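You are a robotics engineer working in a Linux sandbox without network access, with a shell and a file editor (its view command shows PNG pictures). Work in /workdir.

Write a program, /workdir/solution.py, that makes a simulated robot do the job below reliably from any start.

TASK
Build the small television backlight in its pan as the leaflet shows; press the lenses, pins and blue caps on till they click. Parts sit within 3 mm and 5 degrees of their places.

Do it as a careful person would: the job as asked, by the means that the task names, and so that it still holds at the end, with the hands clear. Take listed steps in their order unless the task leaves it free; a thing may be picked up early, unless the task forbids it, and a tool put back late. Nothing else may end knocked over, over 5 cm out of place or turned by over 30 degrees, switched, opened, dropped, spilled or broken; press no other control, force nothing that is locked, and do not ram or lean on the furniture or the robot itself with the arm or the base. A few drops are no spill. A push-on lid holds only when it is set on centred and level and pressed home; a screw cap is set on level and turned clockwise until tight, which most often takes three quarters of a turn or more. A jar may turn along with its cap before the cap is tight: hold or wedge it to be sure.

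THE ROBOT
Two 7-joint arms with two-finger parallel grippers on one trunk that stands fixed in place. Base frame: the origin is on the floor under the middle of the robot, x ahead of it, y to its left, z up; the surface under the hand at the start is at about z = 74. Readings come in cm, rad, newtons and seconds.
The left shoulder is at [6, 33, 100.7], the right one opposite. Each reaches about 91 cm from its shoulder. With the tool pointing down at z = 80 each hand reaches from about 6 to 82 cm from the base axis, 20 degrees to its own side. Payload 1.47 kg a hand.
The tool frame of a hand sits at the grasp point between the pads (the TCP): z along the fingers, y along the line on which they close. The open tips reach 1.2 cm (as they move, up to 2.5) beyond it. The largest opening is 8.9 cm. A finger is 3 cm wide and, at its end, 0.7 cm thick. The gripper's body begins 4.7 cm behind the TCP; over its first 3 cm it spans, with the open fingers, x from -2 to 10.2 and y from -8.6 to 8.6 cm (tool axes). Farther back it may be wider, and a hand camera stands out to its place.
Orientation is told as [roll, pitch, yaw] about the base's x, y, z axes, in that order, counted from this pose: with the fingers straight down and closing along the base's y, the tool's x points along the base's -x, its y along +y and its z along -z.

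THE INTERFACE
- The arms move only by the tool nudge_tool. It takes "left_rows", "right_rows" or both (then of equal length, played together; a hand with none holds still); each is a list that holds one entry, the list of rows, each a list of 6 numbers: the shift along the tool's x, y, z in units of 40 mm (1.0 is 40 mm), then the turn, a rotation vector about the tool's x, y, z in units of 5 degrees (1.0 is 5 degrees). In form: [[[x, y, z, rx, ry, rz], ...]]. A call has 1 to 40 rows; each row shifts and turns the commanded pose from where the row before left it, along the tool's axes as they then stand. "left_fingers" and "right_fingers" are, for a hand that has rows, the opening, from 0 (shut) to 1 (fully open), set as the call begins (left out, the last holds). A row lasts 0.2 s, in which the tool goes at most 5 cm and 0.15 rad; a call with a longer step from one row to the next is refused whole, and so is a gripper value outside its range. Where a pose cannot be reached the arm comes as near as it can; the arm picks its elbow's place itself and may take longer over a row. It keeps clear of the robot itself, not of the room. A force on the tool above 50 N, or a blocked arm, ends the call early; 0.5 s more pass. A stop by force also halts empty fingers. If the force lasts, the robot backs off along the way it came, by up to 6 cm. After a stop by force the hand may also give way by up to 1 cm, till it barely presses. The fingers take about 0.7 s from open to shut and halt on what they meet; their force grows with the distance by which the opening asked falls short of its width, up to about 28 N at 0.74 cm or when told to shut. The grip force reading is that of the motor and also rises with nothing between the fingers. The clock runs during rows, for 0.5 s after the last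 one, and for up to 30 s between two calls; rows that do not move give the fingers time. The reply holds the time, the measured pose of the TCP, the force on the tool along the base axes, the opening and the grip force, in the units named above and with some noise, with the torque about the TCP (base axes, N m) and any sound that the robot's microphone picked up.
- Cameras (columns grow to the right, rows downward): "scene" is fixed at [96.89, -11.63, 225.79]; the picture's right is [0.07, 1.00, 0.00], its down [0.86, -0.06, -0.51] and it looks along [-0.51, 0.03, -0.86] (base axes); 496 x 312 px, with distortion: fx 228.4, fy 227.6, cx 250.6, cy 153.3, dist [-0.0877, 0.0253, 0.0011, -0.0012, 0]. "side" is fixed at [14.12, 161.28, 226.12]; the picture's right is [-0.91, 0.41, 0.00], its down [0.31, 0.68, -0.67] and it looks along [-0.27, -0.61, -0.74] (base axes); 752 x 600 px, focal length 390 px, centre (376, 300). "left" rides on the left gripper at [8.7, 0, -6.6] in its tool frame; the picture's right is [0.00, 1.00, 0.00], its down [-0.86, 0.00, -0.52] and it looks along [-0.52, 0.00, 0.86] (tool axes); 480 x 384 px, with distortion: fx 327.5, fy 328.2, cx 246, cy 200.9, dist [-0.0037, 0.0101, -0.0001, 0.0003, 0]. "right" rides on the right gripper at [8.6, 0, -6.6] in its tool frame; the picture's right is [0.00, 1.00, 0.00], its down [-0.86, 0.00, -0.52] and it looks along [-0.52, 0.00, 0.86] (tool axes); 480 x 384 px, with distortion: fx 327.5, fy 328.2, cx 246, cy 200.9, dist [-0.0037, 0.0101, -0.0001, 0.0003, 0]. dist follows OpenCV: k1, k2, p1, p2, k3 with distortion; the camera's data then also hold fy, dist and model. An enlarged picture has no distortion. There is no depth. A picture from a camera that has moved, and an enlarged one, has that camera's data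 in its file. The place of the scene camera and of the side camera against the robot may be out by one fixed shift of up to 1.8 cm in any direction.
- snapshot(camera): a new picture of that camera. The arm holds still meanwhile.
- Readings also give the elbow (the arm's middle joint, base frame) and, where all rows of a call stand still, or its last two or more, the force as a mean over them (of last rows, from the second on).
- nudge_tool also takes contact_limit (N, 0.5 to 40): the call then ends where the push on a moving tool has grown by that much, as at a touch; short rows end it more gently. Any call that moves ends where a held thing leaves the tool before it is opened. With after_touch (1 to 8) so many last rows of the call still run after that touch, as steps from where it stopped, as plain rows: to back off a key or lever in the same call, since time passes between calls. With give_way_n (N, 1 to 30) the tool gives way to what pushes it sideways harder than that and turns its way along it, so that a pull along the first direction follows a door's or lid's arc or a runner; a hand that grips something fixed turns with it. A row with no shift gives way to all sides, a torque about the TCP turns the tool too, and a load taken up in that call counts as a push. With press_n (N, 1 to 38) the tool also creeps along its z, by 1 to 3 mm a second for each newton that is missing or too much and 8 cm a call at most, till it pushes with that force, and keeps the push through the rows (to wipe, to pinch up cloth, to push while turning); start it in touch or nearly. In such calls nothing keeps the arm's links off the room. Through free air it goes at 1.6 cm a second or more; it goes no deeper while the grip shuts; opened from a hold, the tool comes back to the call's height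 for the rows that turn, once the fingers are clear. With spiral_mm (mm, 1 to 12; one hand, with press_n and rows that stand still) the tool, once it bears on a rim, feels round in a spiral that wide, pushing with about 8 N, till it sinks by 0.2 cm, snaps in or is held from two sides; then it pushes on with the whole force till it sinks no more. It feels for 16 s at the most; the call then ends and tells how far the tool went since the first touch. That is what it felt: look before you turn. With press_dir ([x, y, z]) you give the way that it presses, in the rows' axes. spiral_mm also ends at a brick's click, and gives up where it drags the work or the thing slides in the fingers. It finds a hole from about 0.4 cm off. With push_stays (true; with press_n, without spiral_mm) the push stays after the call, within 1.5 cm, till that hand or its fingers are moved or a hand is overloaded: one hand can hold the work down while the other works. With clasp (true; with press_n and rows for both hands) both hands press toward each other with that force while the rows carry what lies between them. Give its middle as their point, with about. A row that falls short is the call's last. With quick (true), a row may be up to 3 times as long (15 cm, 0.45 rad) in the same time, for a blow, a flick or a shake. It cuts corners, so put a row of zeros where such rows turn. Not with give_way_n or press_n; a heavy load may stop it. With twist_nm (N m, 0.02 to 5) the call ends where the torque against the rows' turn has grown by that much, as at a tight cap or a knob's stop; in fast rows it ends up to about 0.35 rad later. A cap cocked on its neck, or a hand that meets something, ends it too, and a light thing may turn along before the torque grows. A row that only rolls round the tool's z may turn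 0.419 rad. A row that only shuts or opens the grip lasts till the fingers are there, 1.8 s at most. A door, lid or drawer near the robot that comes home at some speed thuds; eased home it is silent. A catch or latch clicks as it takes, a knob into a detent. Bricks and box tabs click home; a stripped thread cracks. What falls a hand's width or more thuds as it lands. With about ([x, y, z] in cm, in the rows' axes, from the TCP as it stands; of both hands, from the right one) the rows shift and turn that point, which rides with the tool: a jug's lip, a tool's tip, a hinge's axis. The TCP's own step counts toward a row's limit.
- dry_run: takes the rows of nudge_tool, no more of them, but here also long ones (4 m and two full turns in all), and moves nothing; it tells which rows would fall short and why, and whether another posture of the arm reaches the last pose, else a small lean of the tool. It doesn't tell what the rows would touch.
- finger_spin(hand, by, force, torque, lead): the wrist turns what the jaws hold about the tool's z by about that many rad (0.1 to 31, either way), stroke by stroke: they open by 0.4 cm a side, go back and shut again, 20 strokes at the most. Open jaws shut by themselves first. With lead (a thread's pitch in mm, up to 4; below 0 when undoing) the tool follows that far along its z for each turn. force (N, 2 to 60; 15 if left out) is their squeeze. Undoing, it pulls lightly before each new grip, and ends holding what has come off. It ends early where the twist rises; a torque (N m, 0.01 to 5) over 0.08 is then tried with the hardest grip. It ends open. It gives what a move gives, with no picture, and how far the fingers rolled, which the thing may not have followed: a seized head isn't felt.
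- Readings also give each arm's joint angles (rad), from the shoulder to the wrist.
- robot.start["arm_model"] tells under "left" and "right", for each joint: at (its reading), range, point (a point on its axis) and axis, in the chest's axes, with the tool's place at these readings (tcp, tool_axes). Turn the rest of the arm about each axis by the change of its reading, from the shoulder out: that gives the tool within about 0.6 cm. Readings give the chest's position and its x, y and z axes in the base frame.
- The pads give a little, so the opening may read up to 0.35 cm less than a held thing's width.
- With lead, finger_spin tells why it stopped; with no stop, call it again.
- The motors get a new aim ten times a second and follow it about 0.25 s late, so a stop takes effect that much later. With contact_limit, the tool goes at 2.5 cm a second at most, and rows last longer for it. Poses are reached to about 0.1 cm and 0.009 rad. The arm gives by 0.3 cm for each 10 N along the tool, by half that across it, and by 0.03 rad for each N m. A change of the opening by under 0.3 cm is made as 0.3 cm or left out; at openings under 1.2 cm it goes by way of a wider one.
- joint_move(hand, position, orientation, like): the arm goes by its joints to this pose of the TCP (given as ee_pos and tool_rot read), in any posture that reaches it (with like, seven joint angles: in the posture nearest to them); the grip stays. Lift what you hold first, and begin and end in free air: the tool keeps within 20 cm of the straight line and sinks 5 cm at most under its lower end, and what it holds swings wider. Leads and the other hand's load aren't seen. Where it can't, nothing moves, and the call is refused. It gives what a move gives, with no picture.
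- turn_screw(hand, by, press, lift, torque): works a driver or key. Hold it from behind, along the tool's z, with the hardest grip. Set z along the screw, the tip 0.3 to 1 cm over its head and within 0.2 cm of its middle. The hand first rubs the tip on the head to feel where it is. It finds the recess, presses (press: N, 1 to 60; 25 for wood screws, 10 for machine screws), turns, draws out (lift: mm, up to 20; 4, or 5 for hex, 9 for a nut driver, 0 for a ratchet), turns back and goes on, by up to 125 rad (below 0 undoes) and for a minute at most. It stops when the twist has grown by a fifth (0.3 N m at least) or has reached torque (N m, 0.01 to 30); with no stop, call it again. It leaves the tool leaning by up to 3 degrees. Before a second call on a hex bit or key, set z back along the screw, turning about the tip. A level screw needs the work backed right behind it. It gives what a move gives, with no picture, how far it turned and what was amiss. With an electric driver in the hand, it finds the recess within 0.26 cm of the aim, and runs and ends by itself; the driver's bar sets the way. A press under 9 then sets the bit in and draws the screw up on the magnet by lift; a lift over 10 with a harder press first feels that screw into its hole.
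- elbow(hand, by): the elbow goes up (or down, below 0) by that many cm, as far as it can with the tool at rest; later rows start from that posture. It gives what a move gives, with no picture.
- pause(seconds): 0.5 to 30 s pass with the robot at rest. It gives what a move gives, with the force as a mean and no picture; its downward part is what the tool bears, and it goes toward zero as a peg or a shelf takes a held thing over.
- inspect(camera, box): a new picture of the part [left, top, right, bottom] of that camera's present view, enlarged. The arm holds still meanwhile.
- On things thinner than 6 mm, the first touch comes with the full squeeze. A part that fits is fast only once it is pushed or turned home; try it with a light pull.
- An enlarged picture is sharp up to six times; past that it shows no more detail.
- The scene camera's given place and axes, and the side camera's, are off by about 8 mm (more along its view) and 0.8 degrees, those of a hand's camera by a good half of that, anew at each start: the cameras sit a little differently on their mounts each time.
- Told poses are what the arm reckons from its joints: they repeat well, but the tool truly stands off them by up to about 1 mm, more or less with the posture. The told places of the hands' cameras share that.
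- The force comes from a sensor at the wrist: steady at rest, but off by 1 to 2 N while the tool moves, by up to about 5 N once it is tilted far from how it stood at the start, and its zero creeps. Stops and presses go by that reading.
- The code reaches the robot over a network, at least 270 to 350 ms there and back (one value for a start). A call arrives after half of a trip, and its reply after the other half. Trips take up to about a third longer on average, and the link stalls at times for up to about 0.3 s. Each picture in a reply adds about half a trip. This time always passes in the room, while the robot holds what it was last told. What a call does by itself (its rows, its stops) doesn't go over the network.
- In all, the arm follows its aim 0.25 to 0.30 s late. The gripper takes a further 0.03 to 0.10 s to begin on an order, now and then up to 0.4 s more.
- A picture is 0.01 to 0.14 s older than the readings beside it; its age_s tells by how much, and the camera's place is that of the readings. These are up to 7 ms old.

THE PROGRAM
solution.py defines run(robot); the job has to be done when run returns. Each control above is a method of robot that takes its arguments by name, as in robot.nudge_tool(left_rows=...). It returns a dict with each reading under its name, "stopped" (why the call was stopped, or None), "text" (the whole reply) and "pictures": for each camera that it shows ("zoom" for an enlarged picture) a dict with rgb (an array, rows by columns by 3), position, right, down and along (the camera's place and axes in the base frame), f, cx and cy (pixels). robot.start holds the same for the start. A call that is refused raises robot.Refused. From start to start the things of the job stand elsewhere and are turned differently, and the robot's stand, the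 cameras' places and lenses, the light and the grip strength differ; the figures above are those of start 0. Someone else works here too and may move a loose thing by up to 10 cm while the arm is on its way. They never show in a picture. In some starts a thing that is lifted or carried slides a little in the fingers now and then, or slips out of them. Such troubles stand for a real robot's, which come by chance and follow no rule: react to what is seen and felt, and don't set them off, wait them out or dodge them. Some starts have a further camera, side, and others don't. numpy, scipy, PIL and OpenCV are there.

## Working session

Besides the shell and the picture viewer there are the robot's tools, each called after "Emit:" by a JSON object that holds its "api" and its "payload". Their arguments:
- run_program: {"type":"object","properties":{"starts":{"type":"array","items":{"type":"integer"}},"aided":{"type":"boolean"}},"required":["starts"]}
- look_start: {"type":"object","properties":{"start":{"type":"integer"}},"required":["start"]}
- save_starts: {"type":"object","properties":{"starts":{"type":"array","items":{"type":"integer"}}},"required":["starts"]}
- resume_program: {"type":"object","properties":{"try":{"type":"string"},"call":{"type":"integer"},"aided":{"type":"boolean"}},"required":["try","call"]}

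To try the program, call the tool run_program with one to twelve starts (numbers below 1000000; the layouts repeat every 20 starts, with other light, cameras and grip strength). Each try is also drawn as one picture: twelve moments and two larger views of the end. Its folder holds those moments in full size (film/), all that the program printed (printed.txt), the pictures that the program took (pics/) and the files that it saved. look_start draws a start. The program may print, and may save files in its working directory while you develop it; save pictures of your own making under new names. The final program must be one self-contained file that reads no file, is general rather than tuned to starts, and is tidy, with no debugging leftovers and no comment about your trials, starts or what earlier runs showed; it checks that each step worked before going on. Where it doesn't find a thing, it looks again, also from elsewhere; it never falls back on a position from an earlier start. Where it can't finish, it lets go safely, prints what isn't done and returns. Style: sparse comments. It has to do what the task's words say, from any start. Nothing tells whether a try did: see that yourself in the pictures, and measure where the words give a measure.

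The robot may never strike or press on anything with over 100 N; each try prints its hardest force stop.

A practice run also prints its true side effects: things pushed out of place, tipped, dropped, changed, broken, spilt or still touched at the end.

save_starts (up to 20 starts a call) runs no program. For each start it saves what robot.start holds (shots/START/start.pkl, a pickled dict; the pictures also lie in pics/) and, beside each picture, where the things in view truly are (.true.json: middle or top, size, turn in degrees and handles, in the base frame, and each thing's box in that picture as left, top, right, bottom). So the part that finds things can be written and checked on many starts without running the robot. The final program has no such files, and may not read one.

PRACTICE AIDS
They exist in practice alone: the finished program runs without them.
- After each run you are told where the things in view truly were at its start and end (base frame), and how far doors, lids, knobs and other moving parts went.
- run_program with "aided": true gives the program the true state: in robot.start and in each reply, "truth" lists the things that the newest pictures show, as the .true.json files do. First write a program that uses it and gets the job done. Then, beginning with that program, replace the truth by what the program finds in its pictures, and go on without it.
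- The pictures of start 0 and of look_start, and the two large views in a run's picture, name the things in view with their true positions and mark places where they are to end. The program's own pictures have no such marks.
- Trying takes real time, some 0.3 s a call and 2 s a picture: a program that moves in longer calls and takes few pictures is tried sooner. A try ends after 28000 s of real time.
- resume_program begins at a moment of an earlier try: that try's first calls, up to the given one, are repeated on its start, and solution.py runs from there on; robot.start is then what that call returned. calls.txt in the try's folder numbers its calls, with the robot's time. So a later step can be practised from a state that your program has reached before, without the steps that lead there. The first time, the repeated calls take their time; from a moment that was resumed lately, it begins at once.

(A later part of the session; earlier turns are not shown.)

```bash
cd /workdir && cat src/42_measure.py src/44_job.py
```

```text
def has_hole(views, pose):
    """Whether the end of a cap that shows best is its open one, and which end that is (0 or 1)."""
    ends = [(view, end) for view in views for end in (0, 1)]
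    view, end = max(ends, key=lambda e: (2 * e[1] - 1) * pose.axis @ unit(e[0].pose.p - pose.p))
    inner, outer = [tint([view], pose(ring(0, 0, 1.19 * end, r)[:, :3]), vec(0.2, 0.4, 0.4)) for r in (0.17, 0.48)]
    return np.nanmedian(outer) - np.nanmean(inner) > 0.15, end


def remeasure(thing, heights):
    """The thing's pose in its close views, or None if it isn't where it was."""
    kind, views, pose = thing.kind, thing.views, thing.pose
    if kind.round:
        return remeasure_round(views, kind, pose, heights)
    if kind is STRIP:
        return remeasure_strip(views, pose, heights)
    found = fit(views, kind.shape, pose, (0.5, 0.5, 0.1, 0.5, 0.5, 2), (1.0, 0.4, 0.15, 0.1))
    print("      large", round(found.score, 2), found.p, angle(found.axis, UP))  # DEV
    found = levelled(views, kind, kind.shape, found, heights)
    return found if found.score > 0.45 else None


def remeasure_round(views, kind, pose, heights):
    if len(views) == 1 and kind is LENS:
        found = fit(views, kind.shape, lying(*pose.p[:2], heights.at(pose.p)), (0.3, 0.3, 0.02, 0, 0, 0), (0.5, 0.2, 0.1))
        return found if found.score > 0.3 and overlap(views, kind, found) > 0.5 else None
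    base = float(np.median(heights.at(pose(kind.solid[::9]))))
    found = fit_round(views, kind, pose(exposed(kind, pose.R).middle), base, pose)
    lean = min(RESTS[kind], key=lambda rest: abs(rest[0] - angle(found.axis, UP)))[0]
    rested = resting(kind, rot_z(heading(found.axis)) @ rot_y(lean), found(kind.middle), base)
    rested = fit(views, exposed(kind, rested.R).shape, rested, (0.1, 0.1, 0.04, 0, 0, 5), (0.2, 0.1), 120)
    rested.score = np.sqrt(rested.score * overlap(views, kind, rested))
    print("      round", round(found.score, 2), round(angle(found.axis, UP)), round(rested.score, 2), found(kind.middle), rested(kind.middle))  # DEV
    found = rested if rested.score > found.score - 0.04 else found
    if found.score < (0.64 if kind is LENS else 0.5):
        return None
    if kind is CAP:
        hole, end = has_hole(views, found)
        if hole == bool(end):
            return found @ Pose(1.19 * UP, rot_x(180))
    return found


def remeasure_strip(views, pose, heights):
    for view in views:
        view.hidden |= heights.shade(view, pose(STRIP.hull)[:, 2].max() + 0.2)
    starts = [pose] + [Pose(pose.p + dz * UP, aim_strip(pose) @ rot_x(roll)) for dz in (-0.6, 0, 0.6) for roll in (-25, 0, 25)]
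    starts += [pose @ Pose(u * EX) for u in (-1.2, 1.2)]
    fits = [fit(views, STRIP_ON_ANY_GROUND, start, (0.3, 0.3, 0.3, 7, 7, 2), (0.6, 0.3, 0.15, 0.08), 300) for start in starts]
    found = max(fits, key=lambda f: f.score + 0.1 * lit(views, f))
    print("      strip", round(found.score, 2), lit(views, found), found.p, angle(found.axis, UP))  # DEV
    found = levelled(views, STRIP, STRIP_ON_ANY_GROUND, found, heights)
    return found if found.score > (0.72, 0.5, 0.35)[lit(views, found)] else None


def levelled(views, kind, shape, pose, heights):
    """The pose lying level on what is under it, if that suits the views about as well."""
    bases = set(np.percentile(heights.at(pose(kind.underside)), (20, 60, 94), method="nearest"))
    fits = [fit(views, shape, lying(*pose.p[:2], z, pose.yaw), (0.2, 0.2, 0, 0, 0, 1), (0.5, 0.2, 0.08), 300)
            for z in bases if abs(z - pose.p[2]) < 0.7]
    best = max(fits, key=lambda f: f.score, default=pose)
    print("      level", round(best.score, 2), best.p)  # DEV
    return best if best.score > pose.score - 0.08 else pose


def aim_strip(pose):
    """The strip's axes without its roll about its length."""
    along = pose.R[:, 0]
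    return rot_z(heading(along)) @ rot_y(angle(along, UP) - 90)


def landmarks(bench):
    """The edges by which the pan is placed, as far as it is built."""
    fitted = lambda kind: [t for t in bench.all(kind) if t.seat is not None]
    if fitted(FRAME):
        return Shape(moved(FRAME.shape.rows, fitted(FRAME)[0].seat))
    if fitted(DIFFUSER):
        return Shape(moved(DIFFUSER.shape.rows, fitted(DIFFUSER)[0].seat))
    if fitted(REFLECTOR):
        return Shape(loop(oblong(11.27, 7.27), RIM), *[ring(u, v, SOCKET, 0.21, -1, 16) for u, v in SOCKETS])
    covered = [t.seat.p[0] for t in fitted(STRIP)]
    return Shape(RIM_EDGES, BED_EDGES[[all(abs(u - c) > 1.2 for c in covered) for u in BED_EDGES[:, 0]]])


def moved(rows, pose):
    return np.c_[pose(rows[:, :3]), rows[:, 3:6] @ pose.R.T, rows[:, 6], rows[:, 7:] @ pose.R.T]


def shroud(view, kind, pose):
    """Leaves out of the view what the part hides."""
    bars = [((-11.4, v - 0.8), (11.4, v + 0.8)) for v in (-6.6, 6.6)] + [((u - 0.8, -7.4), (u + 0.8, 7.4)) for u in (-10.6, 10.6)]
    plates = [((-11.1, -7.1), (11.1, 7.1)), ((-13.3, -1.2), (13.3, 1.2))]
    low, high = kind.hull.min(0), kind.hull.max(0)
    for a, b in {FRAME: bars, DIFFUSER: plates}.get(kind, [(low[:2], high[:2])]):
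        points = pose(box_points(vec(*a, low[2]), vec(*b, high[2]), 1.0))
        ahead = points[(points - view.pose.p) @ view.pose.axis > 1.0]
        if len(ahead):
            view.cover(ahead)


def measure_hold(view, kind, hold):
    """How the part sits in the hand: as it was taken, unless another pose suits the view clearly better."""
    wide = {LENS: (0.3, 0.04, 0.05, 0, 0, 0), STRIP: (0.4, 0.15, 0.4, 4, 8, 3)}.get(kind, (0.3, 0.04, 0.3, 1, 10, 1) if kind.round else (0.4, 0.3, 0.3, 3, 3, 2))
    held = STRIP_ON_ANY_GROUND if kind is STRIP else kind.shape
    if kind in (LENS, CAP):
        held = Shape(held.edges((view.tool @ hold).inv()(view.pose.p)))
    loose = fit([view], held, hold, wide, (0.7, 0.35, 0.15, 0.07), axes=view.tool)
    level = Pose(view.tool.p)
    start = level.inv() @ view.tool @ hold
    firm = fit([view], held, start, (0.1, 0.1, 0, 0, 0, 0 if kind.round else 1), (0.3, 0.15, 0.07), axes=level)
    print("      hold firm %.2f" % firm.score, firm.p - start.p, round(wrap(firm.yaw - start.yaw), 2), "loose %.2f" % loose.score, view.tool.R @ (loose.p - hold.p), np.degrees(rotvec_of(loose.R @ hold.R.T)))  # DEV
    return loose if loose.score > firm.score + 0.09 else view.tool.inv() @ level @ firm


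def measure_pan(views, bench, turning=1.0):
    leeway = (0.3, 0.3, 0.05, 0.1 * turning, 0.1 * turning, turning)
    return fit(views, landmarks(bench), bench.pan.pose, leeway, (0.9, 0.4, 0.2, 0.1))


def measure_seat(view, bench, kind, seat):
    """The seat as placed by what lies right at it."""
    if kind is LENS:
        strip = min((t.seat for t in bench.all(STRIP)), key=lambda s: norm(s.p - (bench.pan.pose.inv() @ seat).p))
        marks = moved(STRIP.shape.rows, seat.inv() @ bench.pan.pose @ strip)
        marks = np.vstack([marks[np.abs(marks[:, 1]) < 3], ring(0, 0, 0.1, 0.245, 0, 30)])
    elif kind is PIN:
        marks = ring(0, 0, 0, 0.21, -1, 24)
    else:
        return seat
    found = fit([view], Shape(marks), seat, (0.08, 0.08, 0, 0, 0, 0), (0.25, 0.1))
    print("      seat %.2f" % found.score, found.p - seat.p)  # DEV
    return found if found.score > 0.4 else seat
HOVER = 3.5
STEPS = (STRIP, LENS, REFLECTOR, PIN, DIFFUSER, FRAME, CAP)
TIME_LIMIT = 3000.0


class Job(Crew):
    def free_seats(self, kind):
        taken = [t.seat.p for t in self.bench.all(kind) if t.seat is not None]
        return [seat for seat in SEATS[kind][0] if all(norm(flat(seat.p - p)) > 1 for p in taken)]

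    def plan(self, thing, seats, present=None, heights=None):
        return plan_pick(self.arms, heights or self.bench.heights(thing), thing, self.bench.pan.pose, seats, present)

    def install(self, kind):
        """Fits all the parts of a kind; returns whether they are in."""
        bench = self.bench
        for _ in range(8 + 5 * COUNTS[kind]):
            if not self.free_seats(kind) or max(arm.reply["time"] for arm in self.arms) > TIME_LIMIT:
                break
            if not bench.loose(kind) and not self.search(kind):
                break
            thing = min(bench.loose(kind), key=lambda t: t.tries - 0.5 * t.pose.p[2] + 0.002 * norm(t.pose.p - bench.pan.pose.p))
            if thing.cramped:
                self.attempt(self.make_room, thing)
            self.attempt(self.fit_part, thing)
            self.checkpoint()  # DEV
        return not self.free_seats(kind)

    def attempt(self, step, thing):
        """Does a step with the thing; after a setback the hands are emptied and a lost part is looked for."""
        try:
            if thing in self.bench.things:
                step(thing)
        except Setback as setback:
            print(f"{thing.kind.name}: {setback}")
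            thing.tries += 1
            thing.cramped = isinstance(setback, Cramped)
            if isinstance(setback, Lost):
                self.bench.forget(setback.thing)
                self.search(setback.thing.kind, setback.thing.middle)
            elif self.busy and self.busy.load:
                self.attempt(self.put_back, self.busy.load)

    def fit_part(self, thing):
        """Takes the thing and fits it, or sets it down where it can be taken better."""
        kind, bench = thing.kind, self.bench
        arm = self.pick(thing, self.free_seats(kind))
        self.feel(arm)
        for _ in range(4 * (arm.grasp.use != "turn")):
            choice = plan_seat(arm, bench.heights(thing), bench.pan.pose, kind, arm.hold, arm.width, self.free_seats(kind))
            if not choice:
                break
            if self.push_home(arm, self.sight(arm, *choice[1:])):
                return self.leave(arm, choice[1] @ lying(0, 0, 0, choice[2]))
            arm.rise(2.0, 0.5)
            self.feel(arm)
            if kind is FRAME:
                self.find_pan(arm)
        self.set_down(arm)

    def move_aside(self, thing, spared=()):
        arm = self.pick(thing, [])
        self.feel(arm)
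        self.set_down(arm, spared)

    def make_room(self, thing):
        """Drags the thing out of its corner, or else moves away a loose part that is in the way."""
        bench, seats = self.bench, self.free_seats(thing.kind)
        thing.cramped = False
        if self.plan(thing, seats):
            return
        drag = (thing.kind is STRIP or thing.kind.round) and plan_drag(self.arms, bench, thing, seats)
        if not drag or drag[0] > 40:
            for other in self.neighbours(thing):
                if self.plan(thing, seats, heights=bench.heights(thing, other)) and self.plan(other, []):
                    return self.move_aside(other, [thing])
        if drag:
            self.drag(thing, *drag[1:])

    def neighbours(self, thing):
        """The loose parts near the thing on which it doesn't rest, the nearest first."""
        bench, under = self.bench, thing.pose(thing.kind.underside)
        apart = lambda other: np.linalg.norm(other.pose(other.kind.underside) - thing.middle, axis=1).min()
        near = [t for kind in (STRIP, LENS, PIN, CAP, FRAME, REFLECTOR) for t in bench.loose(kind) if t is not thing and apart(t) < 8]
        rises = {t: Heights(bench.level, [t]).at(under) for t in near}
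        bears = lambda t: np.mean((rises[t] > bench.table) & (np.abs(rises[t] - under[:, 2]) < 0.3)) > 0.02
        return sorted([t for t in near if not bears(t)], key=apart)

    def drag(self, thing, steps, arm, tool, width):
        print("   drag", thing.kind.name, arm.side, tool.p, attitude(tool.R), steps[-1](thing.middle), round(steps[-1].yaw))  # DEV
        self.travel(arm, tool.shifted(HOVER * UP), width)
        arm.lower(HOVER - 0.8, 0.5, 4.0) or arm.lower(1.4, 0.09, 2.0)
        arm.press(4.0, 4)
        arm.press(4.0, 1, [step @ arm.goal for step in steps])
        arm.rise(HOVER, 0.7)
        thing.pose = steps[int(0.93 * len(steps))] @ thing.pose

    def clear_rim(self):
        """Moves the caps that the diffuser and the frame would put out of reach."""
        bench = self.bench
        while bench.missing(CAP) > 0 and self.search(CAP):
            pass
        for _ in range(3):
            for cap in bench.loose(CAP):
                later = Heights(bench.ground, [t for t in bench.things if t is not cap and t.kind not in (DIFFUSER, FRAME)] + self.covers())
                beyond = np.abs(bench.pan.pose.inv()(cap.middle)[:2]) - (11.3, 7.3)
                if beyond.max() < 2.5 or not self.plan(cap, [], heights=later):
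                    self.attempt(self.move_aside, cap)

    def covers(self):
        return [Thing(kind, self.bench.pan.pose @ SEATS[kind][0][0]) for kind in (DIFFUSER, FRAME)]

    def examine(self, arm, thing, hover, width):
        """Looks at the thing on the way to the hover pose and from it."""
        kind, poses = thing.kind, [hover]
        on_stand = kind is LENS and thing.pose.p[2] > self.bench.table + 1.3 and not thing.tries and not thing.missed
        if not thing.views and (kind.round or kind is STRIP) and not on_stand:
            aside = unit(flat(hover.R[:, 1])) * np.sign(hover.R[:, 1] @ (arm.shoulder - hover.p))
            poses.insert(0, hover.shifted(5.5 * aside + 2 * UP))
        heights = self.bench.heights()
        for pose in poses:
            self.travel(arm, pose.shifted(max(0.0, 0.8 - arm.clearance(heights, pose, width, width)) * UP), width)
            thing.views = thing.views[-2:] + [arm.picture(thing.pose(kind.hull), 1.3)]
        found = remeasure(thing, self.bench.heights(thing))
        if found is None:
            raise Lost(thing, "it isn't where it was seen")
        thing.pose, thing.measured = found, True

    def approach(self, thing, seats):
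        """Looks closely at the thing till it is clear how to take it; returns the arm and the grasp."""
        plan, thing.views = self.plan(thing, seats), []
        for _ in range(4):
            if plan:
                arm, tool, width = plan[1], thing.pose @ plan[2].pose, plan[2].wide
            else:
                arm, width = self.nearest(thing.middle), 4.0
                tool = by_corner(thing.middle + 2 * UP, aim(arm.bearing(thing.middle), 42), 42, width)
            self.examine(arm, thing, tool.shifted(HOVER * UP), width)
            plan = self.plan(thing, seats, (arm, tool))
            if not plan:
                raise Cramped("there is no room for the fingers")
            step = tool.inv() @ thing.pose @ plan[2].pose
            if plan[1] is arm and norm(step.p) < 3.2 and norm(rotvec_of(step.R)) < 0.45:
                break
        print("   pick", thing.kind.name, plan[1].side, plan[2].use, round(plan[0], 1), (thing.pose @ plan[2].pose).p.round(1), attitude((thing.pose @ plan[2].pose).R).round())  # DEV
        return plan[1:]

    def pick(self, thing, seats):
        """Takes the thing; returns the arm that has it."""
        arm, grasp = self.approach(thing, seats)
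        tool, tips = thing.pose @ grasp.pose, vec(0, 0, 2.5)
        thing.missed.append(tool)
        self.travel(arm, tool.shifted(HOVER * UP), grasp.wide)
        short = lambda: arm.at(tips)[2] - tool(tips)[2]
        touched = arm.lower(HOVER - 0.7, 0.5, 4.0)
        if not touched:
            arm.settle(tool.shifted(0.7 * UP), tips[None], 0.12)
            touched = arm.lower(short() + 0.15 * grasp.thin, 0.09, 2.0)
            if grasp.thin and touched:
                arm.play([arm.goal.shifted(0.25 * arm.down)])
            elif grasp.thin:
                arm.rise(0.15)
        if short() < grasp.give + 0.25:
            if touched:
                arm.grip(grasp.width - 0.1)
            arm.grip(0)
        print("      short %.2f %s width %.2f" % (short(), touched, arm.width), arm.force)  # DEV
        if abs(arm.width - grasp.width) > 0.45 + 0.5 * (grasp.use == "shift") * (arm.width > grasp.width) or arm.asked:
            arm.grip(max(grasp.wide, arm.width + 0.4))
            arm.rise(HOVER)
            raise Setback("the fingers didn't close on it")
        arm.take(thing, grasp)
        arm.rise(2.0, 0.5)
        return arm

    def feel(self, arm, points=()):
        """Looks at how the load sits in the fingers; returns the view, which also shows the points."""
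        arm.check_load()
        kind = arm.load.kind
        view = arm.picture(np.vstack([(arm.at @ arm.hold)(kind.hull), *points]), 0.9)
        arm.hold = measure_hold(view, kind, arm.hold)
        return view

    def sight(self, arm, seat, yaw):
        """Looks at the held part beside its seat; returns the pose in which it is to end."""
        kind, bench = arm.load.kind, self.bench
        for second in (False, True):
            target = bench.pan.pose @ seat @ lying(0, 0, 0, yaw)
            tool = target @ arm.hold.inv()
            back = unit(flat(tool.R[:, 1]) if kind in (STRIP, FRAME) else -flat(tool.R[:, 0]))
            back *= np.sign(back @ (arm.shoulder - tool.p)) if kind in (STRIP, FRAME) else 1
            self.travel(arm, tool.shifted((SEATS[kind][1] + 2.2) * UP + 2.0 * back))
            close = self.feel(arm, [target(kind.hull)])
            view = arm.picture() if kind.round or kind is STRIP else close
            for v in (view, close):
                shroud(v, kind, arm.at @ arm.hold)
            pan = measure_pan([view], bench, 0.0 if kind is FRAME else 1.0)
            print("      pan %.2f" % pan.score, pan.p - bench.pan.pose.p, round(pan.yaw - bench.pan.pose.yaw, 2), round(angle(pan.axis, UP), 2))  # DEV
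            near = norm(pan.p - bench.pan.pose.p) < 0.4
            if pan.score > (0.4 if second else 0.6 if near else 0.7):
                bench.move_pan(pan)
                break
            if not second:
                self.find_pan(arm)
        target = measure_seat(close, bench, kind, bench.pan.pose @ seat) @ lying(0, 0, 0, yaw)
        bench.move_pan(lying(*bench.pan.pose.p[:2], bench.table, bench.pan.pose.yaw))
        now = arm.goal.R @ arm.hold.R
        return Pose(target.p, upright(now[:, 2]).T @ now if kind.round else rot_z(target.yaw))

    def find_pan(self, arm):
        bench = self.bench
        built = Kind(PAN.name, landmarks(bench), [PAN.hull], RIM)
        views = []
        for distance, aside in ((28, 0), (34, 7)):
            self.cross(arm, arm.facing(bench.pan.pose.p + aside * EY, 0, 28, distance, -8))
            views.append(arm.picture())
            if arm.load:
                shroud(views[-1], arm.load.kind, arm.at @ arm.hold)
        for pose in find_large(views, built, bench.table):
            print("      pan found %.2f" % pose.score, pose.p - bench.pan.pose.p, pose.yaw)  # DEV
            bench.move_pan(lying(*pose.p[:2], bench.table, bench.pan.pose.yaw + wrap(pose.yaw - bench.pan.pose.yaw, 180)))

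    def push_home(self, arm, target):
        """Lowers the held part onto its seat; returns whether it got there."""
        kind = arm.load.kind
        entry, drop = SEATS[kind][1:3]
        above = target.shifted((entry + 0.3) * UP) @ arm.hold.inv()
        arm.move(above.shifted(1.0 * UP), above, step=1.0)
        arm.settle(above, arm.hold(kind.hull), 0.06 if kind.round else 0.09)
        arm.check_load()
        print("      aim", attitude(above.R).round(), arm.at(arm.hold.p) - above(arm.hold.p), np.degrees(rotvec_of(arm.at.R @ above.R.T)))  # DEV
        height = lambda: arm.at(arm.hold.p)[2] - target.p[2]
        arm.clicked = False
        if kind.round:
            arm.lower(height() + 0.2, 0.1, 3.0)
            print("      down", round(height(), 2))  # DEV
            for options in ({}, {"spiral_mm": 3.5}):
                if not arm.clicked:
                    arm.press(30, 5, **options)
                    print("      press", arm.force, arm.clicked, arm.at(arm.hold.p) - target.p)  # DEV
                    arm.press(1.5, 4)
            return arm.clicked
        if kind is not REFLECTOR:
            arm.lower(0.85, 0.04, 5.0, 0.1)
            print("      sway", round(height(), 2), arm.force)  # DEV
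        arm.lower(height() + 0.2, 0.12, 4.0)
        print("      down", round(height(), 2), arm.force)  # DEV
        return height() < drop + 0.2

    def leave(self, arm, seat):
        """Lets the part go and checks that it sits in its seat."""
        thing, kind, bench = arm.load, arm.load.kind, self.bench
        arm.release(SEATS[kind][3])
        arm.rise(HOVER)
        thing.pose = bench.pan.pose @ seat
        if not kind.round:
            if kind is not STRIP:
                self.cross(arm, arm.facing(thing.pose.p, 0, 28, 26, -3))
            view = arm.picture(thing.pose(kind.hull), 3.5)
            found = fit([view], kind.shape, thing.pose, (0.3, 0.3, 0.1, 1, 1, 1.5), (0.8, 0.4, 0.2, 0.1))
            shroud(view, kind, found)
            pan = measure_pan([view], bench)
            pan = pan if pan.score > 0.6 and kind in (STRIP, REFLECTOR) else bench.pan.pose
            misses = (pan.inv() @ found)(kind.hull[::2]) - seat(kind.hull[::2])
            print("      seated %.2f pan %.2f" % (found.score, getattr(pan, "score", 0)), misses.round(2).tolist())  # DEV
            if found.score < 0.4:
                raise Lost(thing, "it isn't in its place")
            if np.abs(misses[:, :2]).max() > 0.45:
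                thing.pose = found
                raise Setback("it doesn't sit right")
            if kind in (DIFFUSER, FRAME):
                bench.move_pan(lying(*found.p[:2], bench.table, found.yaw - seat.yaw))
        thing.seat = seat

    def set_down(self, arm, spared=()):
        bench = self.bench
        tool = plan_rest(arm, self.nearest(bench.pan.pose.p), bench, [*spared, *self.covers()])
        print("   set down", tool.p, attitude(tool.R), angle((tool @ arm.hold).axis, UP))  # DEV
        self.travel(arm, tool.shifted(2.0 * UP))
        arm.load.missed = []
        self.let_go(arm, 2.0)

    def put_back(self, thing):
        arm = self.busy
        back = self.cross(arm, arm.origin.shifted(2.0 * UP), margin=3.0)
        self.let_go(arm, 2.0 if back else arm.at.p[2] - self.bench.table)

    def let_go(self, arm, depth):
        """Lowers the load till it rests, and leaves it there."""
        arm.lower(depth - 0.5, 0.4, 4.0) or arm.lower(1.0, 0.06, 1.5)
        arm.load.pose = arm.at @ arm.hold
        arm.release(1.0)
        arm.rise(HOVER, 0.7)

    def build(self):
        """Does the steps in their order; returns the kinds that are not all in."""
        self.survey()
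        for k, kind in enumerate(STEPS):
            if kind is DIFFUSER:
                self.clear_rim()
            if not self.bench.all(PAN) or not self.install(kind):
                return STEPS[k:]
        return ()


def run(robot):
    job = Job(robot)
    undone = job.build()
    job.park()
    print("Not done: " + ", ".join(kind.name for kind in undone) if undone else "The backlight is built.")
```

```bash
cd /workdir && cat build.sh mk.sh show.sh short.sh dev/ed.py dev/rv.py; ls dev; cat dev/p_dev.py; ls runs
```

```text
#!/bin/bash
# build.sh [extra files]: concatenates src/*.py (or only those below 40 when extras are given) into solution.py
cd /workdir
python3 - "$@" <<'PY'
import sys,glob
fs=sorted(glob.glob('src/*.py'))
out='\n\n\n'.join(open(f).read().strip('\n') for f in fs+sys.argv[1:])+'\n'
compile(out,'solution.py','exec'); open('solution.py','w').write(out); print(len(out.split('\n')),'lines')
PY
#!/bin/bash
# mk.sh "only kinds" [resume state file] ["lens=2,pin=1,p=.4" injected drops] : dev build
cd /workdir; echo "ONLY = '$1'; RESUME = '$2'; DROPS.update(dict($3))" > /tmp/cfg.py; ./build.sh dev/p_dev.py /tmp/cfg.py ${@:4}
#!/bin/bash
# show.sh run : compact printed text
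grep -v -E '^(left|right|chest)[_ ]' /workdir/runs/$1*/printed.txt | grep -v -E '^ *\(nudge_tool [0-9]*: \["[a-z]* joints allow[^"]*"(, .stops so far[^]]*)?\]\)' | sed -e 's/"[a-z]* joints allow[^"]*",\? *//' -e 's/ *(pic \([0-9]*\) call [0-9]*)/#\1/' | tr '\n' '~' | sed -e 's/\(#[0-9]*\)~/\1 /g' | tr '~' '\n' | sed -e 's/  */ /g' -e 's/\(\.[0-9][0-9]\)[0-9]*/\1/g' -e 's/\b0\././g' | cut -c1-${W:-200}
#!/bin/bash
W=${W:-150} ./show.sh $1 | grep -v -E '^ *(aim|sway|down|pan |seat |press|level)|hold firm|^ *$|heard: snap|^#[0-9]* pan|untangle' | sed -e 's/array(//g; s/np.float64//g; s/## checkpoint/##/'
def sub(f,a,b):
    import glob
    f=glob.glob('/workdir/src/%s*.py'%f)[0] if f[0].isdigit() else '/workdir/'+f
    s=open(f).read(); assert s.count(a)==1,(f,s.count(a),a); open(f,'w').write(s.replace(a,b))
def cut(f,a,b,new):
    """replaces from a up to (not including) b; b None = end of file"""
    import glob
    f=glob.glob('/workdir/src/%s*.py'%f)[0] if f[0].isdigit() else '/workdir/'+f
    s=open(f).read(); assert s.count(a)==1,(f,s.count(a),a); i=s.index(a); j=len(s) if b is None else s.index(b,i+1); open(f,'w').write(s[:i]+new+s[j:])
# helpers to replay a run's pictures: V=load('015'); V[k] is the View of picture k
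import sys,glob,pickle,json,gzip; sys.path.insert(0,'/workdir/dev')
from shapefit import *
def load(run):
    d=glob.glob(f'/workdir/runs/{run}*')[0]
    fs=[f for f in sorted(glob.glob(d+'/pics/*.png'),key=lambda f:int(f.split('/')[-1].split('_')[0])) if '/000_' not in f]
    class L(dict):
        def __missing__(s,k):
            _,side,pose,tool,f,c,dist,width=[c for c in cams if c[0]==k][0][:8]
            last=[c for c in cams if c[1]==side][-1]; P=Pose(*tool)@Pose(*last[3]).inv()@Pose(*last[2]); pose=(P.p,P.R); R=pose[1]
            v=View(dict(rgb=cv2.imread(fs[k-1-skip])[...,::-1],f=f[0],fy=f[1],cx=c[0]+.5,cy=c[1]+.5,dist=dist,position=pose[0],right=R[:,0],down=R[:,1],along=R[:,2]))
            v.tool=Pose(*tool); v.width=width; v.side=side
            for low,high in hand_boxes(width)[:8]: v.cover(v.tool(box_points(low-.02,high+.02,9.0)))
            s[k]=v; return v
    cams=pickle.load(open(d+'/cams.pkl','rb')); skip=cams[-1][0]-len(fs)
    o=L(); o.dir=d; o.n=cams[-1][0]; return o
def sheet(run,ks,cols=3,scale=1.0,out='/workdir/out/m.png'):
    V=load(run); ims=[]
    for k in ks:
        im=cv2.resize(V[k].rgb,None,fx=scale,fy=scale,interpolation=cv2.INTER_AREA if scale<1 else cv2.INTER_CUBIC); cv2.putText(im,str(k),(4,16),0,.55,(255,0,0),2); ims.append(im)
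    save(out,ims,cols)
if __name__=='__main__':
    a=sys.argv; ks=[]
    for t in a[4:]: ks+=list(range(int(t.split('-')[0]),int(t.split('-')[-1])+1))
    sheet(a[1],ks,int(a[2]),float(a[3]))
boardfit.py
calib_right.pkl
close.py
data.py
dims.py
draw.py
ed.py
fing0.py
fing1.py
fing2.py
large.pkl
mm.py
mosaic.py
mounts.py
p_close.py
p_comp.py
p_dev.py
p_flat.py
p_ramp.py
pan0.py
pan1.py
presses.py
rv.py
shapefit.py
stats.py
t_bench.py
t_large.py
t_plan.py
t_small.py
t_spots.py
t_strips.py
import pickle, os, time, traceback
np.set_printoptions(precision=2, suppress=True, linewidth=200)
PATIENCE, MINUTES = 6, 38
KINDS = {k.name: k for k in list(COUNTS) + [BLOCK]}


class Proxy:
    def __init__(self, robot):
        self._r, self.n, self.start, self.Refused, self.k, self.cams = robot, 0, robot.start, robot.Refused, 0, []

    def __getattr__(self, name):
        def call(**kw):
            self.n += 1
            self.t0 = self.__dict__.get("t0", time.time())
            if time.time() - self.t0 > 60 * MINUTES or self.n > self.__dict__.get("n0", 0) + 1100:
                raise SystemError("dev time cap")
            r = getattr(self._r, name)(**kw)
            if name in ("snapshot", "inspect"):
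                self.k += 1
                print(f"         (pic {self.k} call {self.n})")
            else:
                more = [l for l in r["text"].splitlines() if not l.startswith(("left_", "right_", "chest ", "time:", "stops so far")) and "joints allow" not in l and "changed by as much" not in l and l.strip()]
                if more:
                    print(f"         ({name} {self.n}: {more})"[:400])
            return r
        return call


P2 = lambda p: None if p is None else (p.p, p.R)
Q2 = lambda t: None if t is None else Pose(*t)


def checkpoint(self):
    b = self.bench
    if any(a.load for a in self.arms):
        return
    state = dict(n=self.robot.n, things=[(t.kind.name, P2(t.pose), P2(t.seat), t.tries, [P2(m) for m in t.missed]) for t in b.things],
                 maps=(b.table, b.bare, b.covered, b.ground.astype(np.float16)), busy=self.busy and self.busy.side, start=self.start0,
                 arms=[(P2(a.fix), P2(a.goal), P2(a.at), a.width, a.asked, a.joints) for a in self.arms])
    import gzip
    pickle.dump(state, gzip.open(f"state_{self.robot.n}.pkl", "wb", 1))
    self.idle = getattr(self, "idle", 0) + 1 if getattr(self, "done", -1) == sum(t.seat is not None for t in b.things) else 0
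    self.done = sum(t.seat is not None for t in b.things)
    if self.idle >= PATIENCE:
        raise SystemError("dev abort")
    print(f"## checkpoint {self.robot.n} t {max(a.reply.get('time', 0) for a in self.arms):.0f} done {self.done}")


Job.checkpoint = checkpoint
_picture = Arm.picture


def picture(self, *a, **k):
    v = _picture(self, *a, **k)
    self.robot.cams.append((self.robot.k, self.side, P2(v.pose), P2(v.tool), v.f, v.c, v.dist, self.width))
    pickle.dump(self.robot.cams, open("cams.pkl", "wb"))
    return v


Arm.picture = picture
_play, DROPS = Arm.play, {}


def play(self, poses, width=None, rest=0, **options):
    poses = list(poses)
    rng = DROPS.setdefault("rng", np.random.default_rng(int(1e4 * abs(self.shoulder.sum() + self.mount.p.sum())) + self.robot.n))
    if self.load and len(poses) > 3 and not options and DROPS.get(self.load.kind.name, 0) > 0 and rng.random() < DROPS.get("p", 0.4):
        DROPS[self.load.kind.name] -= 1
        _play(self, poses[:rng.integers(len(poses) // 2, len(poses) + 1)])
        print("   DEV DROP at", self.at(self.hold.p))
        _play(self, [], width=self.width + 1.2, rest=3)
        _play(self, [], width=0, rest=3)
        self.dropped = True
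        return False
    return _play(self, poses, width, rest, **options)


Arm.play = play


def restore(robot, path):
    import gzip
    s = pickle.load(gzip.open(path, "rb"))
    robot.start, robot.n, robot.n0 = s["start"], s["n"], s["n"]
    job = Job(robot)
    b = job.bench
    b.table, b.bare, b.covered, ground = s["maps"]
    b.level[:] = b.table
    b.ground = np.where(ground > b.table + 0.2, ground, b.table).astype(np.float32)
    for name, pose, seat, tries, missed in s["things"]:
        t = Thing(KINDS[name], Q2(pose))
        t.seat, t.tries, t.missed = Q2(seat), tries, [Q2(m) for m in missed]
        b.things.append(t)
    for a, (fix, goal, at, a.width, a.asked, a.joints) in zip(job.arms, s["arms"]):
        a.fix, a.goal, a.at, a.calibrated = Q2(fix), Q2(goal), Q2(at), True
        if a.side == s["busy"]:
            job.busy = a
    job.start0 = s["start"]
    return job


def run(robot):
    robot = Proxy(robot)
    if RESUME:
        job = restore(robot, RESUME)
    else:
        job = Job(robot)
        job.start0 = {k: v for k, v in robot.start.items() if k != "truth"}
        job.start0["pictures"] = {k: robot.start["pictures"][k] for k in ("left", "right")}
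        job.survey()
        print([(t.kind.name, t.pose.p.round(1).tolist()) for t in job.bench.things if t.kind in (STRIP, PIN, CAP)], {k.name: job.bench.missing(k) for k in COUNTS if job.bench.missing(k)})
        job.checkpoint()
    try:
        for kind in STEPS:
            if kind.name in ONLY or not ONLY:
                if kind is DIFFUSER and job.free_seats(kind):
                    job.clear_rim()
                if not job.install(kind):
                    break
        job.park()
    except SystemError as e:
        print(e)
    except Exception:
        print(traceback.format_exc())
    print("\n" * 3 + " " * 2600 + "END", {k.name: len(job.free_seats(k)) for k in STEPS if job.free_seats(k)})
002_start0
003_start0
004_start0
005_start0
006_start5
007_start5
008_start5
009_start20
009_start21
010_start20
010_start21
010_start22
010_start23
011_start24
011_start25
011_start26
011_start27
011_start28
011_start29
011_start30
011_start31
012_start32
012_start33
012_start34
012_start35
012_start36
012_start37
012_start38
012_start39
013_start14
014_start14
015_start41
016_start41
017_start21
017_start28
018_start28
019_start41
019_start45
019_start46
019_start52
019_start55
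019_start57
020_start25
020_start32
020_start35
020_start37
021_start60
021_start61
021_start62
021_start63
021_start64
021_start65
021_start66
021_start67
022_start68
022_start69
022_start70
022_start71
022_start72
022_start73
022_start74
022_start75
022_start76
022_start77
022_start78
022_start79
023_start72
```

```bash
cd /workdir && cat dev/shapefit.py | head -60; ./short.sh 022_start72 | sed -n 1,200p | grep -n -i -E "lens|round" | head -60
```

```text
import sys; sys.path.insert(0,'/workdir/dev')
from data import *; from draw import *
globals().update(src())
np.set_printoptions(precision=3,suppress=True,linewidth=190)
def shapefit(groups, make, p0, sp, reaches=(0.3,0.15,0.08,0.08), verbose=True):
    """groups: list of dict(views, pose, pspread, fspread); make(p)->rows (same count for all p). Joint Gauss-Newton."""
    p=np.array(p0,float); sp=np.array(sp,float); n=len(p)
    for g in groups: g.setdefault('x',np.zeros(12))
    for reach in reaches:
        H=np.diag(1/np.maximum(sp,1e-6)**2); b=-H@(p-p0); back=[]
        rows=make(p); dP=[(make(p+1e-4*np.eye(n)[j])[:,:3]-rows[:,:3])/1e-4 for j in range(n)]
        for g in groups:
            sg=np.maximum(np.r_[g['ps'],g['fs']],1e-6)
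            rel=lambda v,x:(v.told@g.get('fix',Pose()).stepped(x[6:])).inv()@g['pose'].stepped(x[:6])
            Js=[];rs=[];ws=[]
            for v in g['views']:
                sh=Shape(np.c_[rows]); R=rel(v,g['x'])
                idx=np.flatnonzero(np.sum((R.inv().p-rows[:,:3])*rows[:,7:],1)>=0)
                q=R(rows[idx,:3]); idx=idx[v.holds(v.pixels(q),2)&(q[:,2]>2)]
                t=Trace(v,R,sh,reach)
                if not t.count: continue
                J=[t.shift(rel(v,g['x']+1e-5*np.eye(12)[j]))/1e-5 for j in range(12)]
                J+=[np.sum((v.pixels(R(rows[idx,:3]+1e-4*d[idx]))-t.uv)*t.normal,1)/1e-4 for d in dP]
                m,w=t.nearest(np.zeros(t.count),max(0.8,0.5*reach*t.scale))
                Js.append(np.array(J).T); rs.append(m); ws.append(w/max(.7,.02*t.scale)**2)
            J=np.vstack(Js); r=np.concatenate(rs); w=np.concatenate(ws)
            A=J.T@(J*w[:,None]); c=J.T@(w*r)
            A[:12,:12]+=np.diag(1/sg**2); c[:12]-=g['x']/sg**2
            Ai=np.linalg.inv(A[:12,:12])
            H+=A[12:,12:]-A[12:,:12]@Ai@A[:12,12:]; b+=c[12:]-A[12:,:12]@Ai@c[:12]
            back.append((Ai,c[:12],A[:12,12:])); g['rms']=np.sqrt(np.sum(w*r*r)/w.sum())
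        d=np.linalg.solve(H,b); p+=d
        for g,(Ai,c,B) in zip(groups,back): g['x']=g['x']+Ai@(c-B@d)
        if verbose: print(reach,p,np.mean([g['rms'] for g in groups]).round(3))
    return p,np.sqrt(np.diag(np.linalg.inv(H)))
def nloop(c,z,side=1,n=(30,18)):
    return np.vstack([line((*c[k],z),(*c[(k+1)%4],z),side,step=norm(np.subtract(c[k],c[(k+1)%4]))/n[k%2]) for k in range(4)])
28:#45 pick lens right fit 2.5 [58.6 16.5 78.4] [48. 25. .]
31:#49 pick lens right fit 2.5 [58.7 20.6 78.5] [48. 25. .]
34:#53 pick lens right fit 2.5 [58.7 24.6 78.5] [48. 25. .]
36:lens: the fingers didn't close on it
38:#54 pick lens right fit 2.5 [53.7 24.6 78.5] [48. 25. .]
40:lens: the fingers didn't close on it
42:#55 pick lens right fit 2.5 [53.6 20.6 78.5] [48. 25. .]
45:#59 pick lens right fit 2.5 [53.6 16.6 78.4] [48. 25. .]
48:#63 #64 round .17 98 .18 [58.25 24.76 75.95] [58.32 24.69 76.31]
49:lens: it isn't where it was seen
50:#65 #66 #67 search lens [([57.6, 25.6, 75.5]), (.64))]
52:#68 #69 round .66 89 .67 [57.24 25.69 75.7 ] [57.22 25.71 75.73]
53:#70 round .72 89 .71 [57.25 25.68 75.68] [57.24 25.7 75.7 ]
54: pick lens left turn 13.1 [56.5 26.9 77.7] [123. -10. .]
58:#72 #73 round .9 5 .88 [ 55.29 -28.25 74.3 ] [ 55.29 -28.23 74.28]
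59: pick lens right fit 3.5 [ 55.4 -28.1 77. ] [48. 25. .]
62:#77 #78 round .35 85 .34 [53.63 24.12 76.13] [53.66 24.06 76.38]
63:lens: it isn't where it was seen
64:#79 #80 #81 search lens [([54.1, 24.1, 75.7]), (.76))]
66:#82 #83 round .92 27 .7 [54.19 23.79 75.53] [54.11 23.86 75.31]
67: pick lens left fit 4.1 [54.5 23.2 78.2] [-63. 15. .]
75:#97 #98 round .81 0 .81 [ 53.99 -23.75 74.39] [ 53.99 -23.75 74.39]
76: pick lens right fit 3.6 [ 54.5 -24.1 77. ] [-36. 15. .]
84:#106 #107 round .77 106 .77 [46.93 16.28 74.62] [46.93 16.28 74.61]
89:#109 #110 round .72 106 .72 [72.71 9.18 74.55] [72.71 9.18 74.54]
94:#112 #113 round .64 39 .63 [ 59.84 -29.58 74.9 ] [ 59.83 -29.56 74.89]
98:#117 #118 round .5 40 .49 [ 55.48 -26.5 74.88] [ 55.48 -26.5 74.88]
102:#122 #123 round .46 40 .45 [ 55.5 -26.41 74.89] [ 55.49 -26.41 74.89]
106:#127 #128 round .45 40 .44 [ 55.5 -26.43 74.91] [ 55.49 -26.43 74.91]
110:#132 #133 round .46 40 .45 [ 55.49 -26.43 74.9 ] [ 55.49 -26.43 74.91]
```

```bash
cd /workdir && for s in 68 70 75 77 78; do echo == $s; ./short.sh 022_start$s | grep -E "round|pick lens|pick pin|pick cap|isn't|DROP|slipped" | head -40; done
```

```text
== 68
#38 pick lens right fit 2.4 [63.7 10.6 78.5] [36. 25. .]
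#42 pick lens right fit 2.4 [58.7 14.6 78.4] [48. 25. .]
#46 pick lens right fit 2.4 [63.7 14.6 78.5] [36. 25. .]
#50 pick lens right fit 2.4 [58.8 10.6 78.4] [36. 25. .]
#54 #55 round .95 0 .95 [58.59 6.45 75.74] [58.59 6.45 75.73]
 pick lens right fit 2.4 [58.7 6.6 78.4] [36. 25. .]
#59 #60 round .93 178 .92 [63.57 6.44 75.52] [63.57 6.44 75.55]
 pick lens right shift 17.9 [63.7 6.5 78.2] [36. 25. .]
#62 #63 round .88 178 .88 [ 60.02 -33.85 74.2 ] [ 60.03 -33.87 74.23]
 pick lens right shift 18.2 [ 60.1 -34. 76.9] [-36. 25. -.]
#65 #66 round .87 177 .86 [ 59.98 -33.97 74.2 ] [ 59.99 -33.98 74.23]
 pick lens right shift 18.2 [ 60.1 -34.1 76.9] [-36. 25. -.]
#68 #69 round .89 1 .89 [ 59.95 -33.92 74.27] [ 59.95 -33.92 74.29]
 pick lens right fit 2.6 [ 60.1 -34. 77. ] [-36. 25. -.]
#77 #78 round .74 107 .73 [75.6 18.71 74.54] [75.59 18.72 74.54]
 pick pin left turn 15.5 [74.6 19.8 76.7] [132. -. .]
#80 #81 round .63 125 .5 [ 56.61 -33.45 74.22] [ 56.52 -33.36 74.4 ]
 pick pin right shift 20.9 [ 56.8 -33.8 76.3] [-60. -. .]
#83 #84 round .74 107 .74 [70.6 12.09 74.45] [70.59 12.09 74.46]
 pick pin left turn 10.4 [70.1 10.9 76.6] [-114. -. .]
#86 #87 round .37 82 .35 [ 57.04 -37.26 74.6 ] [ 57.01 -37.39 74.5 ]
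pin: it isn't where it was seen
#92 round .53 39 .49 [ 57.06 -37.8 75.1 ] [ 57.03 -37.76 74.9 ]
 pick pin right fit 2.8 [ 56.8 -39.4 77.1] [-99. -10. .]
#96 #97 round .5 39 .49 [ 55.16 -32.51 74.9 ] [ 55.15 -32.5 74.9 ]
pin: it isn't where it was seen
#101 #102 round .49 40 .48 [ 55.15 -32.51 74.89] [ 55.15 -32.51 74.89]
pin: it isn't where it was seen
#106 #107 round .52 39 .51 [ 55.16 -32.51 74.91] [ 55.15 -32.51 74.91]
 pick pin right fit 2.5 [ 56.7 -33. 76.9] [-18. -10. .]
diffuser: it isn't where it was seen
diffuser: it isn't where it was seen
diffuser: it isn't where it was seen
== 70
#40 pick lens right fit 2.4 [60.3 18.2 78.4] [48. 25. .]
#44 pick lens right fit 2.4 [59.9 22.2 78.4] [48. 25. .]
#48 pick lens left fit 2.7 [59.6 26. 78.4] [-36. 25. -.]
#52 pick lens right fit 2.4 [55.3 17.7 78.4] [48. 25. .]
#56 pick lens right fit 2.4 [54.9 21.7 78.4] [48. 25. .]
#60 pick lens right fit 2.4 [54.5 25.7 78.4] [48. 25. .]
#79 #80 round .85 178 .85 [ 65.91 -30.72 74.11] [ 65.92 -30.71 74.16]
 pick lens right shift 18.6 [ 66.1 -30.7 76.8] [24. 25. -.]
#81 #82 round .9 2 .9 [ 65.98 -30.75 74.34] [ 65.98 -30.75 74.35]
 pick lens right fit 3.3 [ 66.1 -30.9 77.1] [-48. 25. .]
#83 #84 round .62 20 .6 [ 65.96 -30.92 74.27] [ 65.97 -30.82 74.3 ]
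lens: it isn't where it was seen
#88 #89 round .61 5 .59 [ 65.91 -30.81 74.19] [ 65.92 -30.78 74.24]
lens: it isn't where it was seen
#93 #94 round .6 160 .49 [ 65.99 -30.77 74.53] [ 66. -30.72 74.41]
lens: it isn't where it was seen
== 75
#29 pick lens right fit 2.4 [54.4 23. 78.5] [48. 25. .]
#33 pick lens left fit 2.6 [54.2 30.8 78.5] [-36. 25. -.]
#37 pick lens right fit 2.4 [49.4 23. 78.5] [48. 25. .]
#41 pick lens right fit 2.4 [49.3 31. 78.4] [60. 25. -.]
#45 #46 round .94 179 .94 [54.29 26.89 75.59] [54.29 26.9 75.61]
 pick lens right shift 17.9 [54.4 27. 78.3] [48. 25. -.]
#48 #49 round .89 1 .89 [49.29 26.8 75.62] [49.29 26.81 75.64]
 pick lens right fit 2.4 [49.4 27. 78.3] [60. 25. .]
#53 #54 round .88 179 .87 [43.44 12.41 74.2 ] [43.45 12.41 74.22]
 pick lens right shift 18.2 [43.6 12.5 76.9] [24. 25. .]
#56 #57 round .85 2 .85 [43.47 12.36 74.41] [43.47 12.36 74.41]
 pick lens right fit 2.5 [43.6 12.4 77.1] [24. 25. .]
#65 #66 round .69 107 .69 [45.77 6.35 74.51] [45.77 6.35 74.51]
 pick pin left turn 10.0 [47. 5.8 76.6] [-26. -. .]
#68 #69 round .63 107 .62 [69.29 10.16 74.52] [69.3 10.17 74.52]
 pick pin left turn 9.9 [70.4 11. 76.6] [37. -. .]
#71 #72 round .61 125 .49 [ 56.8 -28.76 74.17] [ 56.75 -28.7 74.39]
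 pick pin right shift 22.3 [ 56.8 -29.2 76.3] [-85. -. .]
#74 #75 round .38 100 .35 [ 56.57 -27.92 74.66] [ 56.55 -27.92 74.6 ]
pin: it isn't where it was seen
#79 #80 round .82 41 .8 [ 56.46 -27.48 74.83] [ 56.46 -27.47 74.88]
 pick pin left fit 3.5 [ 55.7 -26.6 77.1] [-46. 54. .]
#84 #85 round .51 35 .51 [ 55.25 -33.94 74.91] [ 55.25 -33.98 74.91]
 pick pin right fit 2.7 [ 55.7 -35.5 76.9] [-74. -10. .]
#89 #90 round .82 178 .81 [ 57.27 -19.72 74.38] [ 57.27 -19.71 74.51]
 pick cap right fit 4.5 [ 57.2 -19.9 77.1] [72. 32. .]
#100 #101 round .78 178 .77 [42.17 17.22 74.59] [42.16 17.22 74.59]
 pick cap left fit 3.1 [42.4 16.8 77.1] [-60. 15. -.]
#105 #106 round .7 3 .68 [77.88 3.98 74.49] [77.89 3.96 74.54]
 pick cap left fit 2.1 [78. 3.9 77.2] [-24. 25. .]
#110 #111 round .72 176 .71 [73.13 10.87 74.49] [73.11 10.86 74.53]
 pick cap left fit 2.0 [73.3 10.8 77.1] [-24. 25. -.]
#115 #116 round .81 2 .8 [ 57.08 -26.64 74.43] [ 57.09 -26.63 74.48]
 pick cap right fit 2.2 [ 57.2 -26.5 77.1] [48. 25. .]
== 77
#41 #42 round .94 179 .93 [53.56 11.47 75.47] [53.56 11.48 75.49]
 pick lens right shift 17.9 [53.7 11.6 78.2] [48. 25. .]
#44 #45 round .89 1 .89 [48.53 15.45 75.52] [48.54 15.45 75.54]
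 pick lens right fit 2.4 [48.7 15.6 78.2] [48. 25. .]
#49 #50 round .92 0 .92 [53.57 15.49 75.66] [53.57 15.48 75.65]
 pick lens right fit 2.4 [53.7 15.6 78.4] [48. 25. -.]
#54 #55 round .93 0 .93 [53.55 19.52 75.73] [53.55 19.51 75.72]
 pick lens right fit 2.4 [53.7 19.6 78.4] [48. 25. .]
#59 #60 round .87 179 .87 [48.61 11.49 75.66] [48.6 11.49 75.68]
 pick lens right shift 17.9 [48.7 11.5 78.4] [24. 25. .]
#62 #63 round .97 0 .97 [48.56 19.48 75.67] [48.56 19.48 75.67]
 pick lens right fit 2.4 [48.7 19.6 78.4] [48. 25. .]
#67 #68 round .82 179 .67 [49.41 -9.98 74.03] [49.39 -9.98 74.57]
 pick lens left shift 19.8 [ 49.5 -10. 76.7] [-24. 25. .]
#70 #71 round .86 178 .86 [53.91 -6.95 74.18] [53.91 -6.96 74.22]
 pick lens left shift 18.2 [54. -7.1 76.9] [-60. 25. .]
#73 #74 round .81 3 .8 [55.39 -6.97 74.22] [55.39 -6.97 74.26]
 pick lens left fit 2.4 [55.5 -7. 77. ] [-24. 25. .]
#78 #79 round .83 179 .68 [ 50.9 -10.02 73.98] [ 50.89 -10.02 74.52]
 pick lens left shift 22.3 [ 51. -10.1 76.6] [-24. 25. .]
#81 #82 round .87 178 .87 [ 52.48 -10.06 74.13] [ 52.48 -10.07 74.17]
 pick lens left shift 18.4 [ 52.6 -10.2 76.8] [-60. 25. -.]
#84 #85 round .85 2 .85 [52.47 -9.98 74.34] [52.47 -9.99 74.34]
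 pick lens left fit 3.5 [52.4 -9.9 77.1] [-72. 32. -.]
#93 #94 round .67 107 .66 [65.38 8.92 74.34] [65.38 8.94 74.36]
 pick pin left turn 10.7 [65.8 10.2 76.5] [71. -. .]
#96 #97 round .74 106 .74 [43.17 10.68 74.44] [43.18 10.69 74.45]
 pick pin right turn 9.9 [43.6 11.9 76.6] [70. -. .]
#99 #100 round .63 39 .63 [55.33 -6.82 74.96] [55.33 -6.83 74.95]
 pick pin right fit 2.7 [55. -5.3 77. ] [102. -10. .]
#104 #105 round .35 170 .3 [ 58.81 -33.99 73.8 ] [ 58.91 -34.05 73.59]
pin: it isn't where it was seen
#109 #110 round .7 107 .69 [ 59.42 -34.32 74.41] [ 59.42 -34.32 74.41]
 pick pin right turn 9.9 [ 60.5 -35.1 76.5] [-34. -. .]
#112 #113 round .65 39 .65 [ 58.49 -33.98 74.9 ] [ 58.49 -33.97 74.91]
 pick pin right fit 2.6 [ 58.9 -32.4 76.9] [ 76. -10. .]
#125 #126 round .79 3 .78 [45.6 -8.61 74.68] [45.58 -8.58 74.64]
 pick cap left fit 3.0 [45.9 -9. 77.2] [-48. 15. .]
#133 #134 round .78 176 .75 [60.54 1.31 74.43] [60.55 1.32 74.47]
#135 round .74 177 .72 [60.55 1.31 74.44] [60.57 1.32 74.47]
== 78
#36 pick lens right fit 2.4 [58.6 16.6 78.5] [48. 25. .]
lens: it slipped out of the fingers
#41 pick lens right fit 2.4 [58.5 20.6 78.5] [48. 25. .]
#45 pick lens right fit 2.4 [53.5 16.6 78.5] [48. 25. .]
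#49 pick lens right fit 2.4 [58.5 24.6 78.4] [48. 25. .]
#53 pick lens right fit 2.4 [53.6 20.6 78.5] [48. 25. .]
#57 #58 round .92 0 .92 [53.42 24.48 75.75] [53.42 24.48 75.75]
 pick lens right fit 2.4 [53.5 24.6 78.5] [48. 25. .]
#62 #63 round .88 179 .88 [59.82 13.39 74.95] [59.83 13.39 74.98]
 pick lens right shift 18.4 [59.9 13.5 77.6] [36. 25. -.]
#65 #66 round .88 179 .87 [48.01 -.89 74.21] [48.01 -.9 74.23]
 pick lens left shift 18.2 [48.1 -1. 76.9] [-72. 25. .]
#68 #69 round .88 1 .88 [47.93 -.89 74.33] [47.93 -.89 74.34]
 pick lens left fit 3.1 [48. -1.1 77. ] [-72. 25. .]
#77 #78 round .56 106 .57 [47.55 30.75 74.51] [47.55 30.75 74.52]
 pick pin left shift 18.5 [48.3 30.8 76.8] [1. 7. .]
#80 #81 round .72 107 .72 [47.85 .4 74.53] [47.85 .41 74.54]
 pick pin right turn 10.0 [47.6 1.7 76.7] [100. -. .]
#83 #84 round .59 39 .58 [49.32 -.96 74.99] [49.3 -.95 74.98]
 pick pin left fit 2.5 [50.4 -2.1 77. ] [-49. -10. .]
#88 #89 round .17 124 .1 [ 44.31 -19.87 73.69] [ 44.39 -19.94 74.56]
pin: it isn't where it was seen
#103 #104 round .79 106 .79 [54.01 4.12 75.24] [54.01 4.13 75.25]
 pick pin right shift 20.3 [53.8 3.7 77.8] [75. 25. .]
#106 #107 round .65 106 .65 [49.63 -.64 74.59] [49.64 -.64 74.59]
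 pick pin left turn 10.1 [50.8 -1.2 76.7] [-24. -. .]
#110 round .46 40 .45 [ 55.42 -26.48 75.06] [ 55.4 -26.48 75.03]
pin: it isn't where it was seen
#114 #115 round .43 39 .42 [ 55.28 -26.47 74.89] [ 55.27 -26.47 74.89]
pin: it isn't where it was seen
#119 #120 round .42 39 .41 [ 55.26 -26.46 74.88] [ 55.25 -26.46 74.87]
pin: it isn't where it was seen
```

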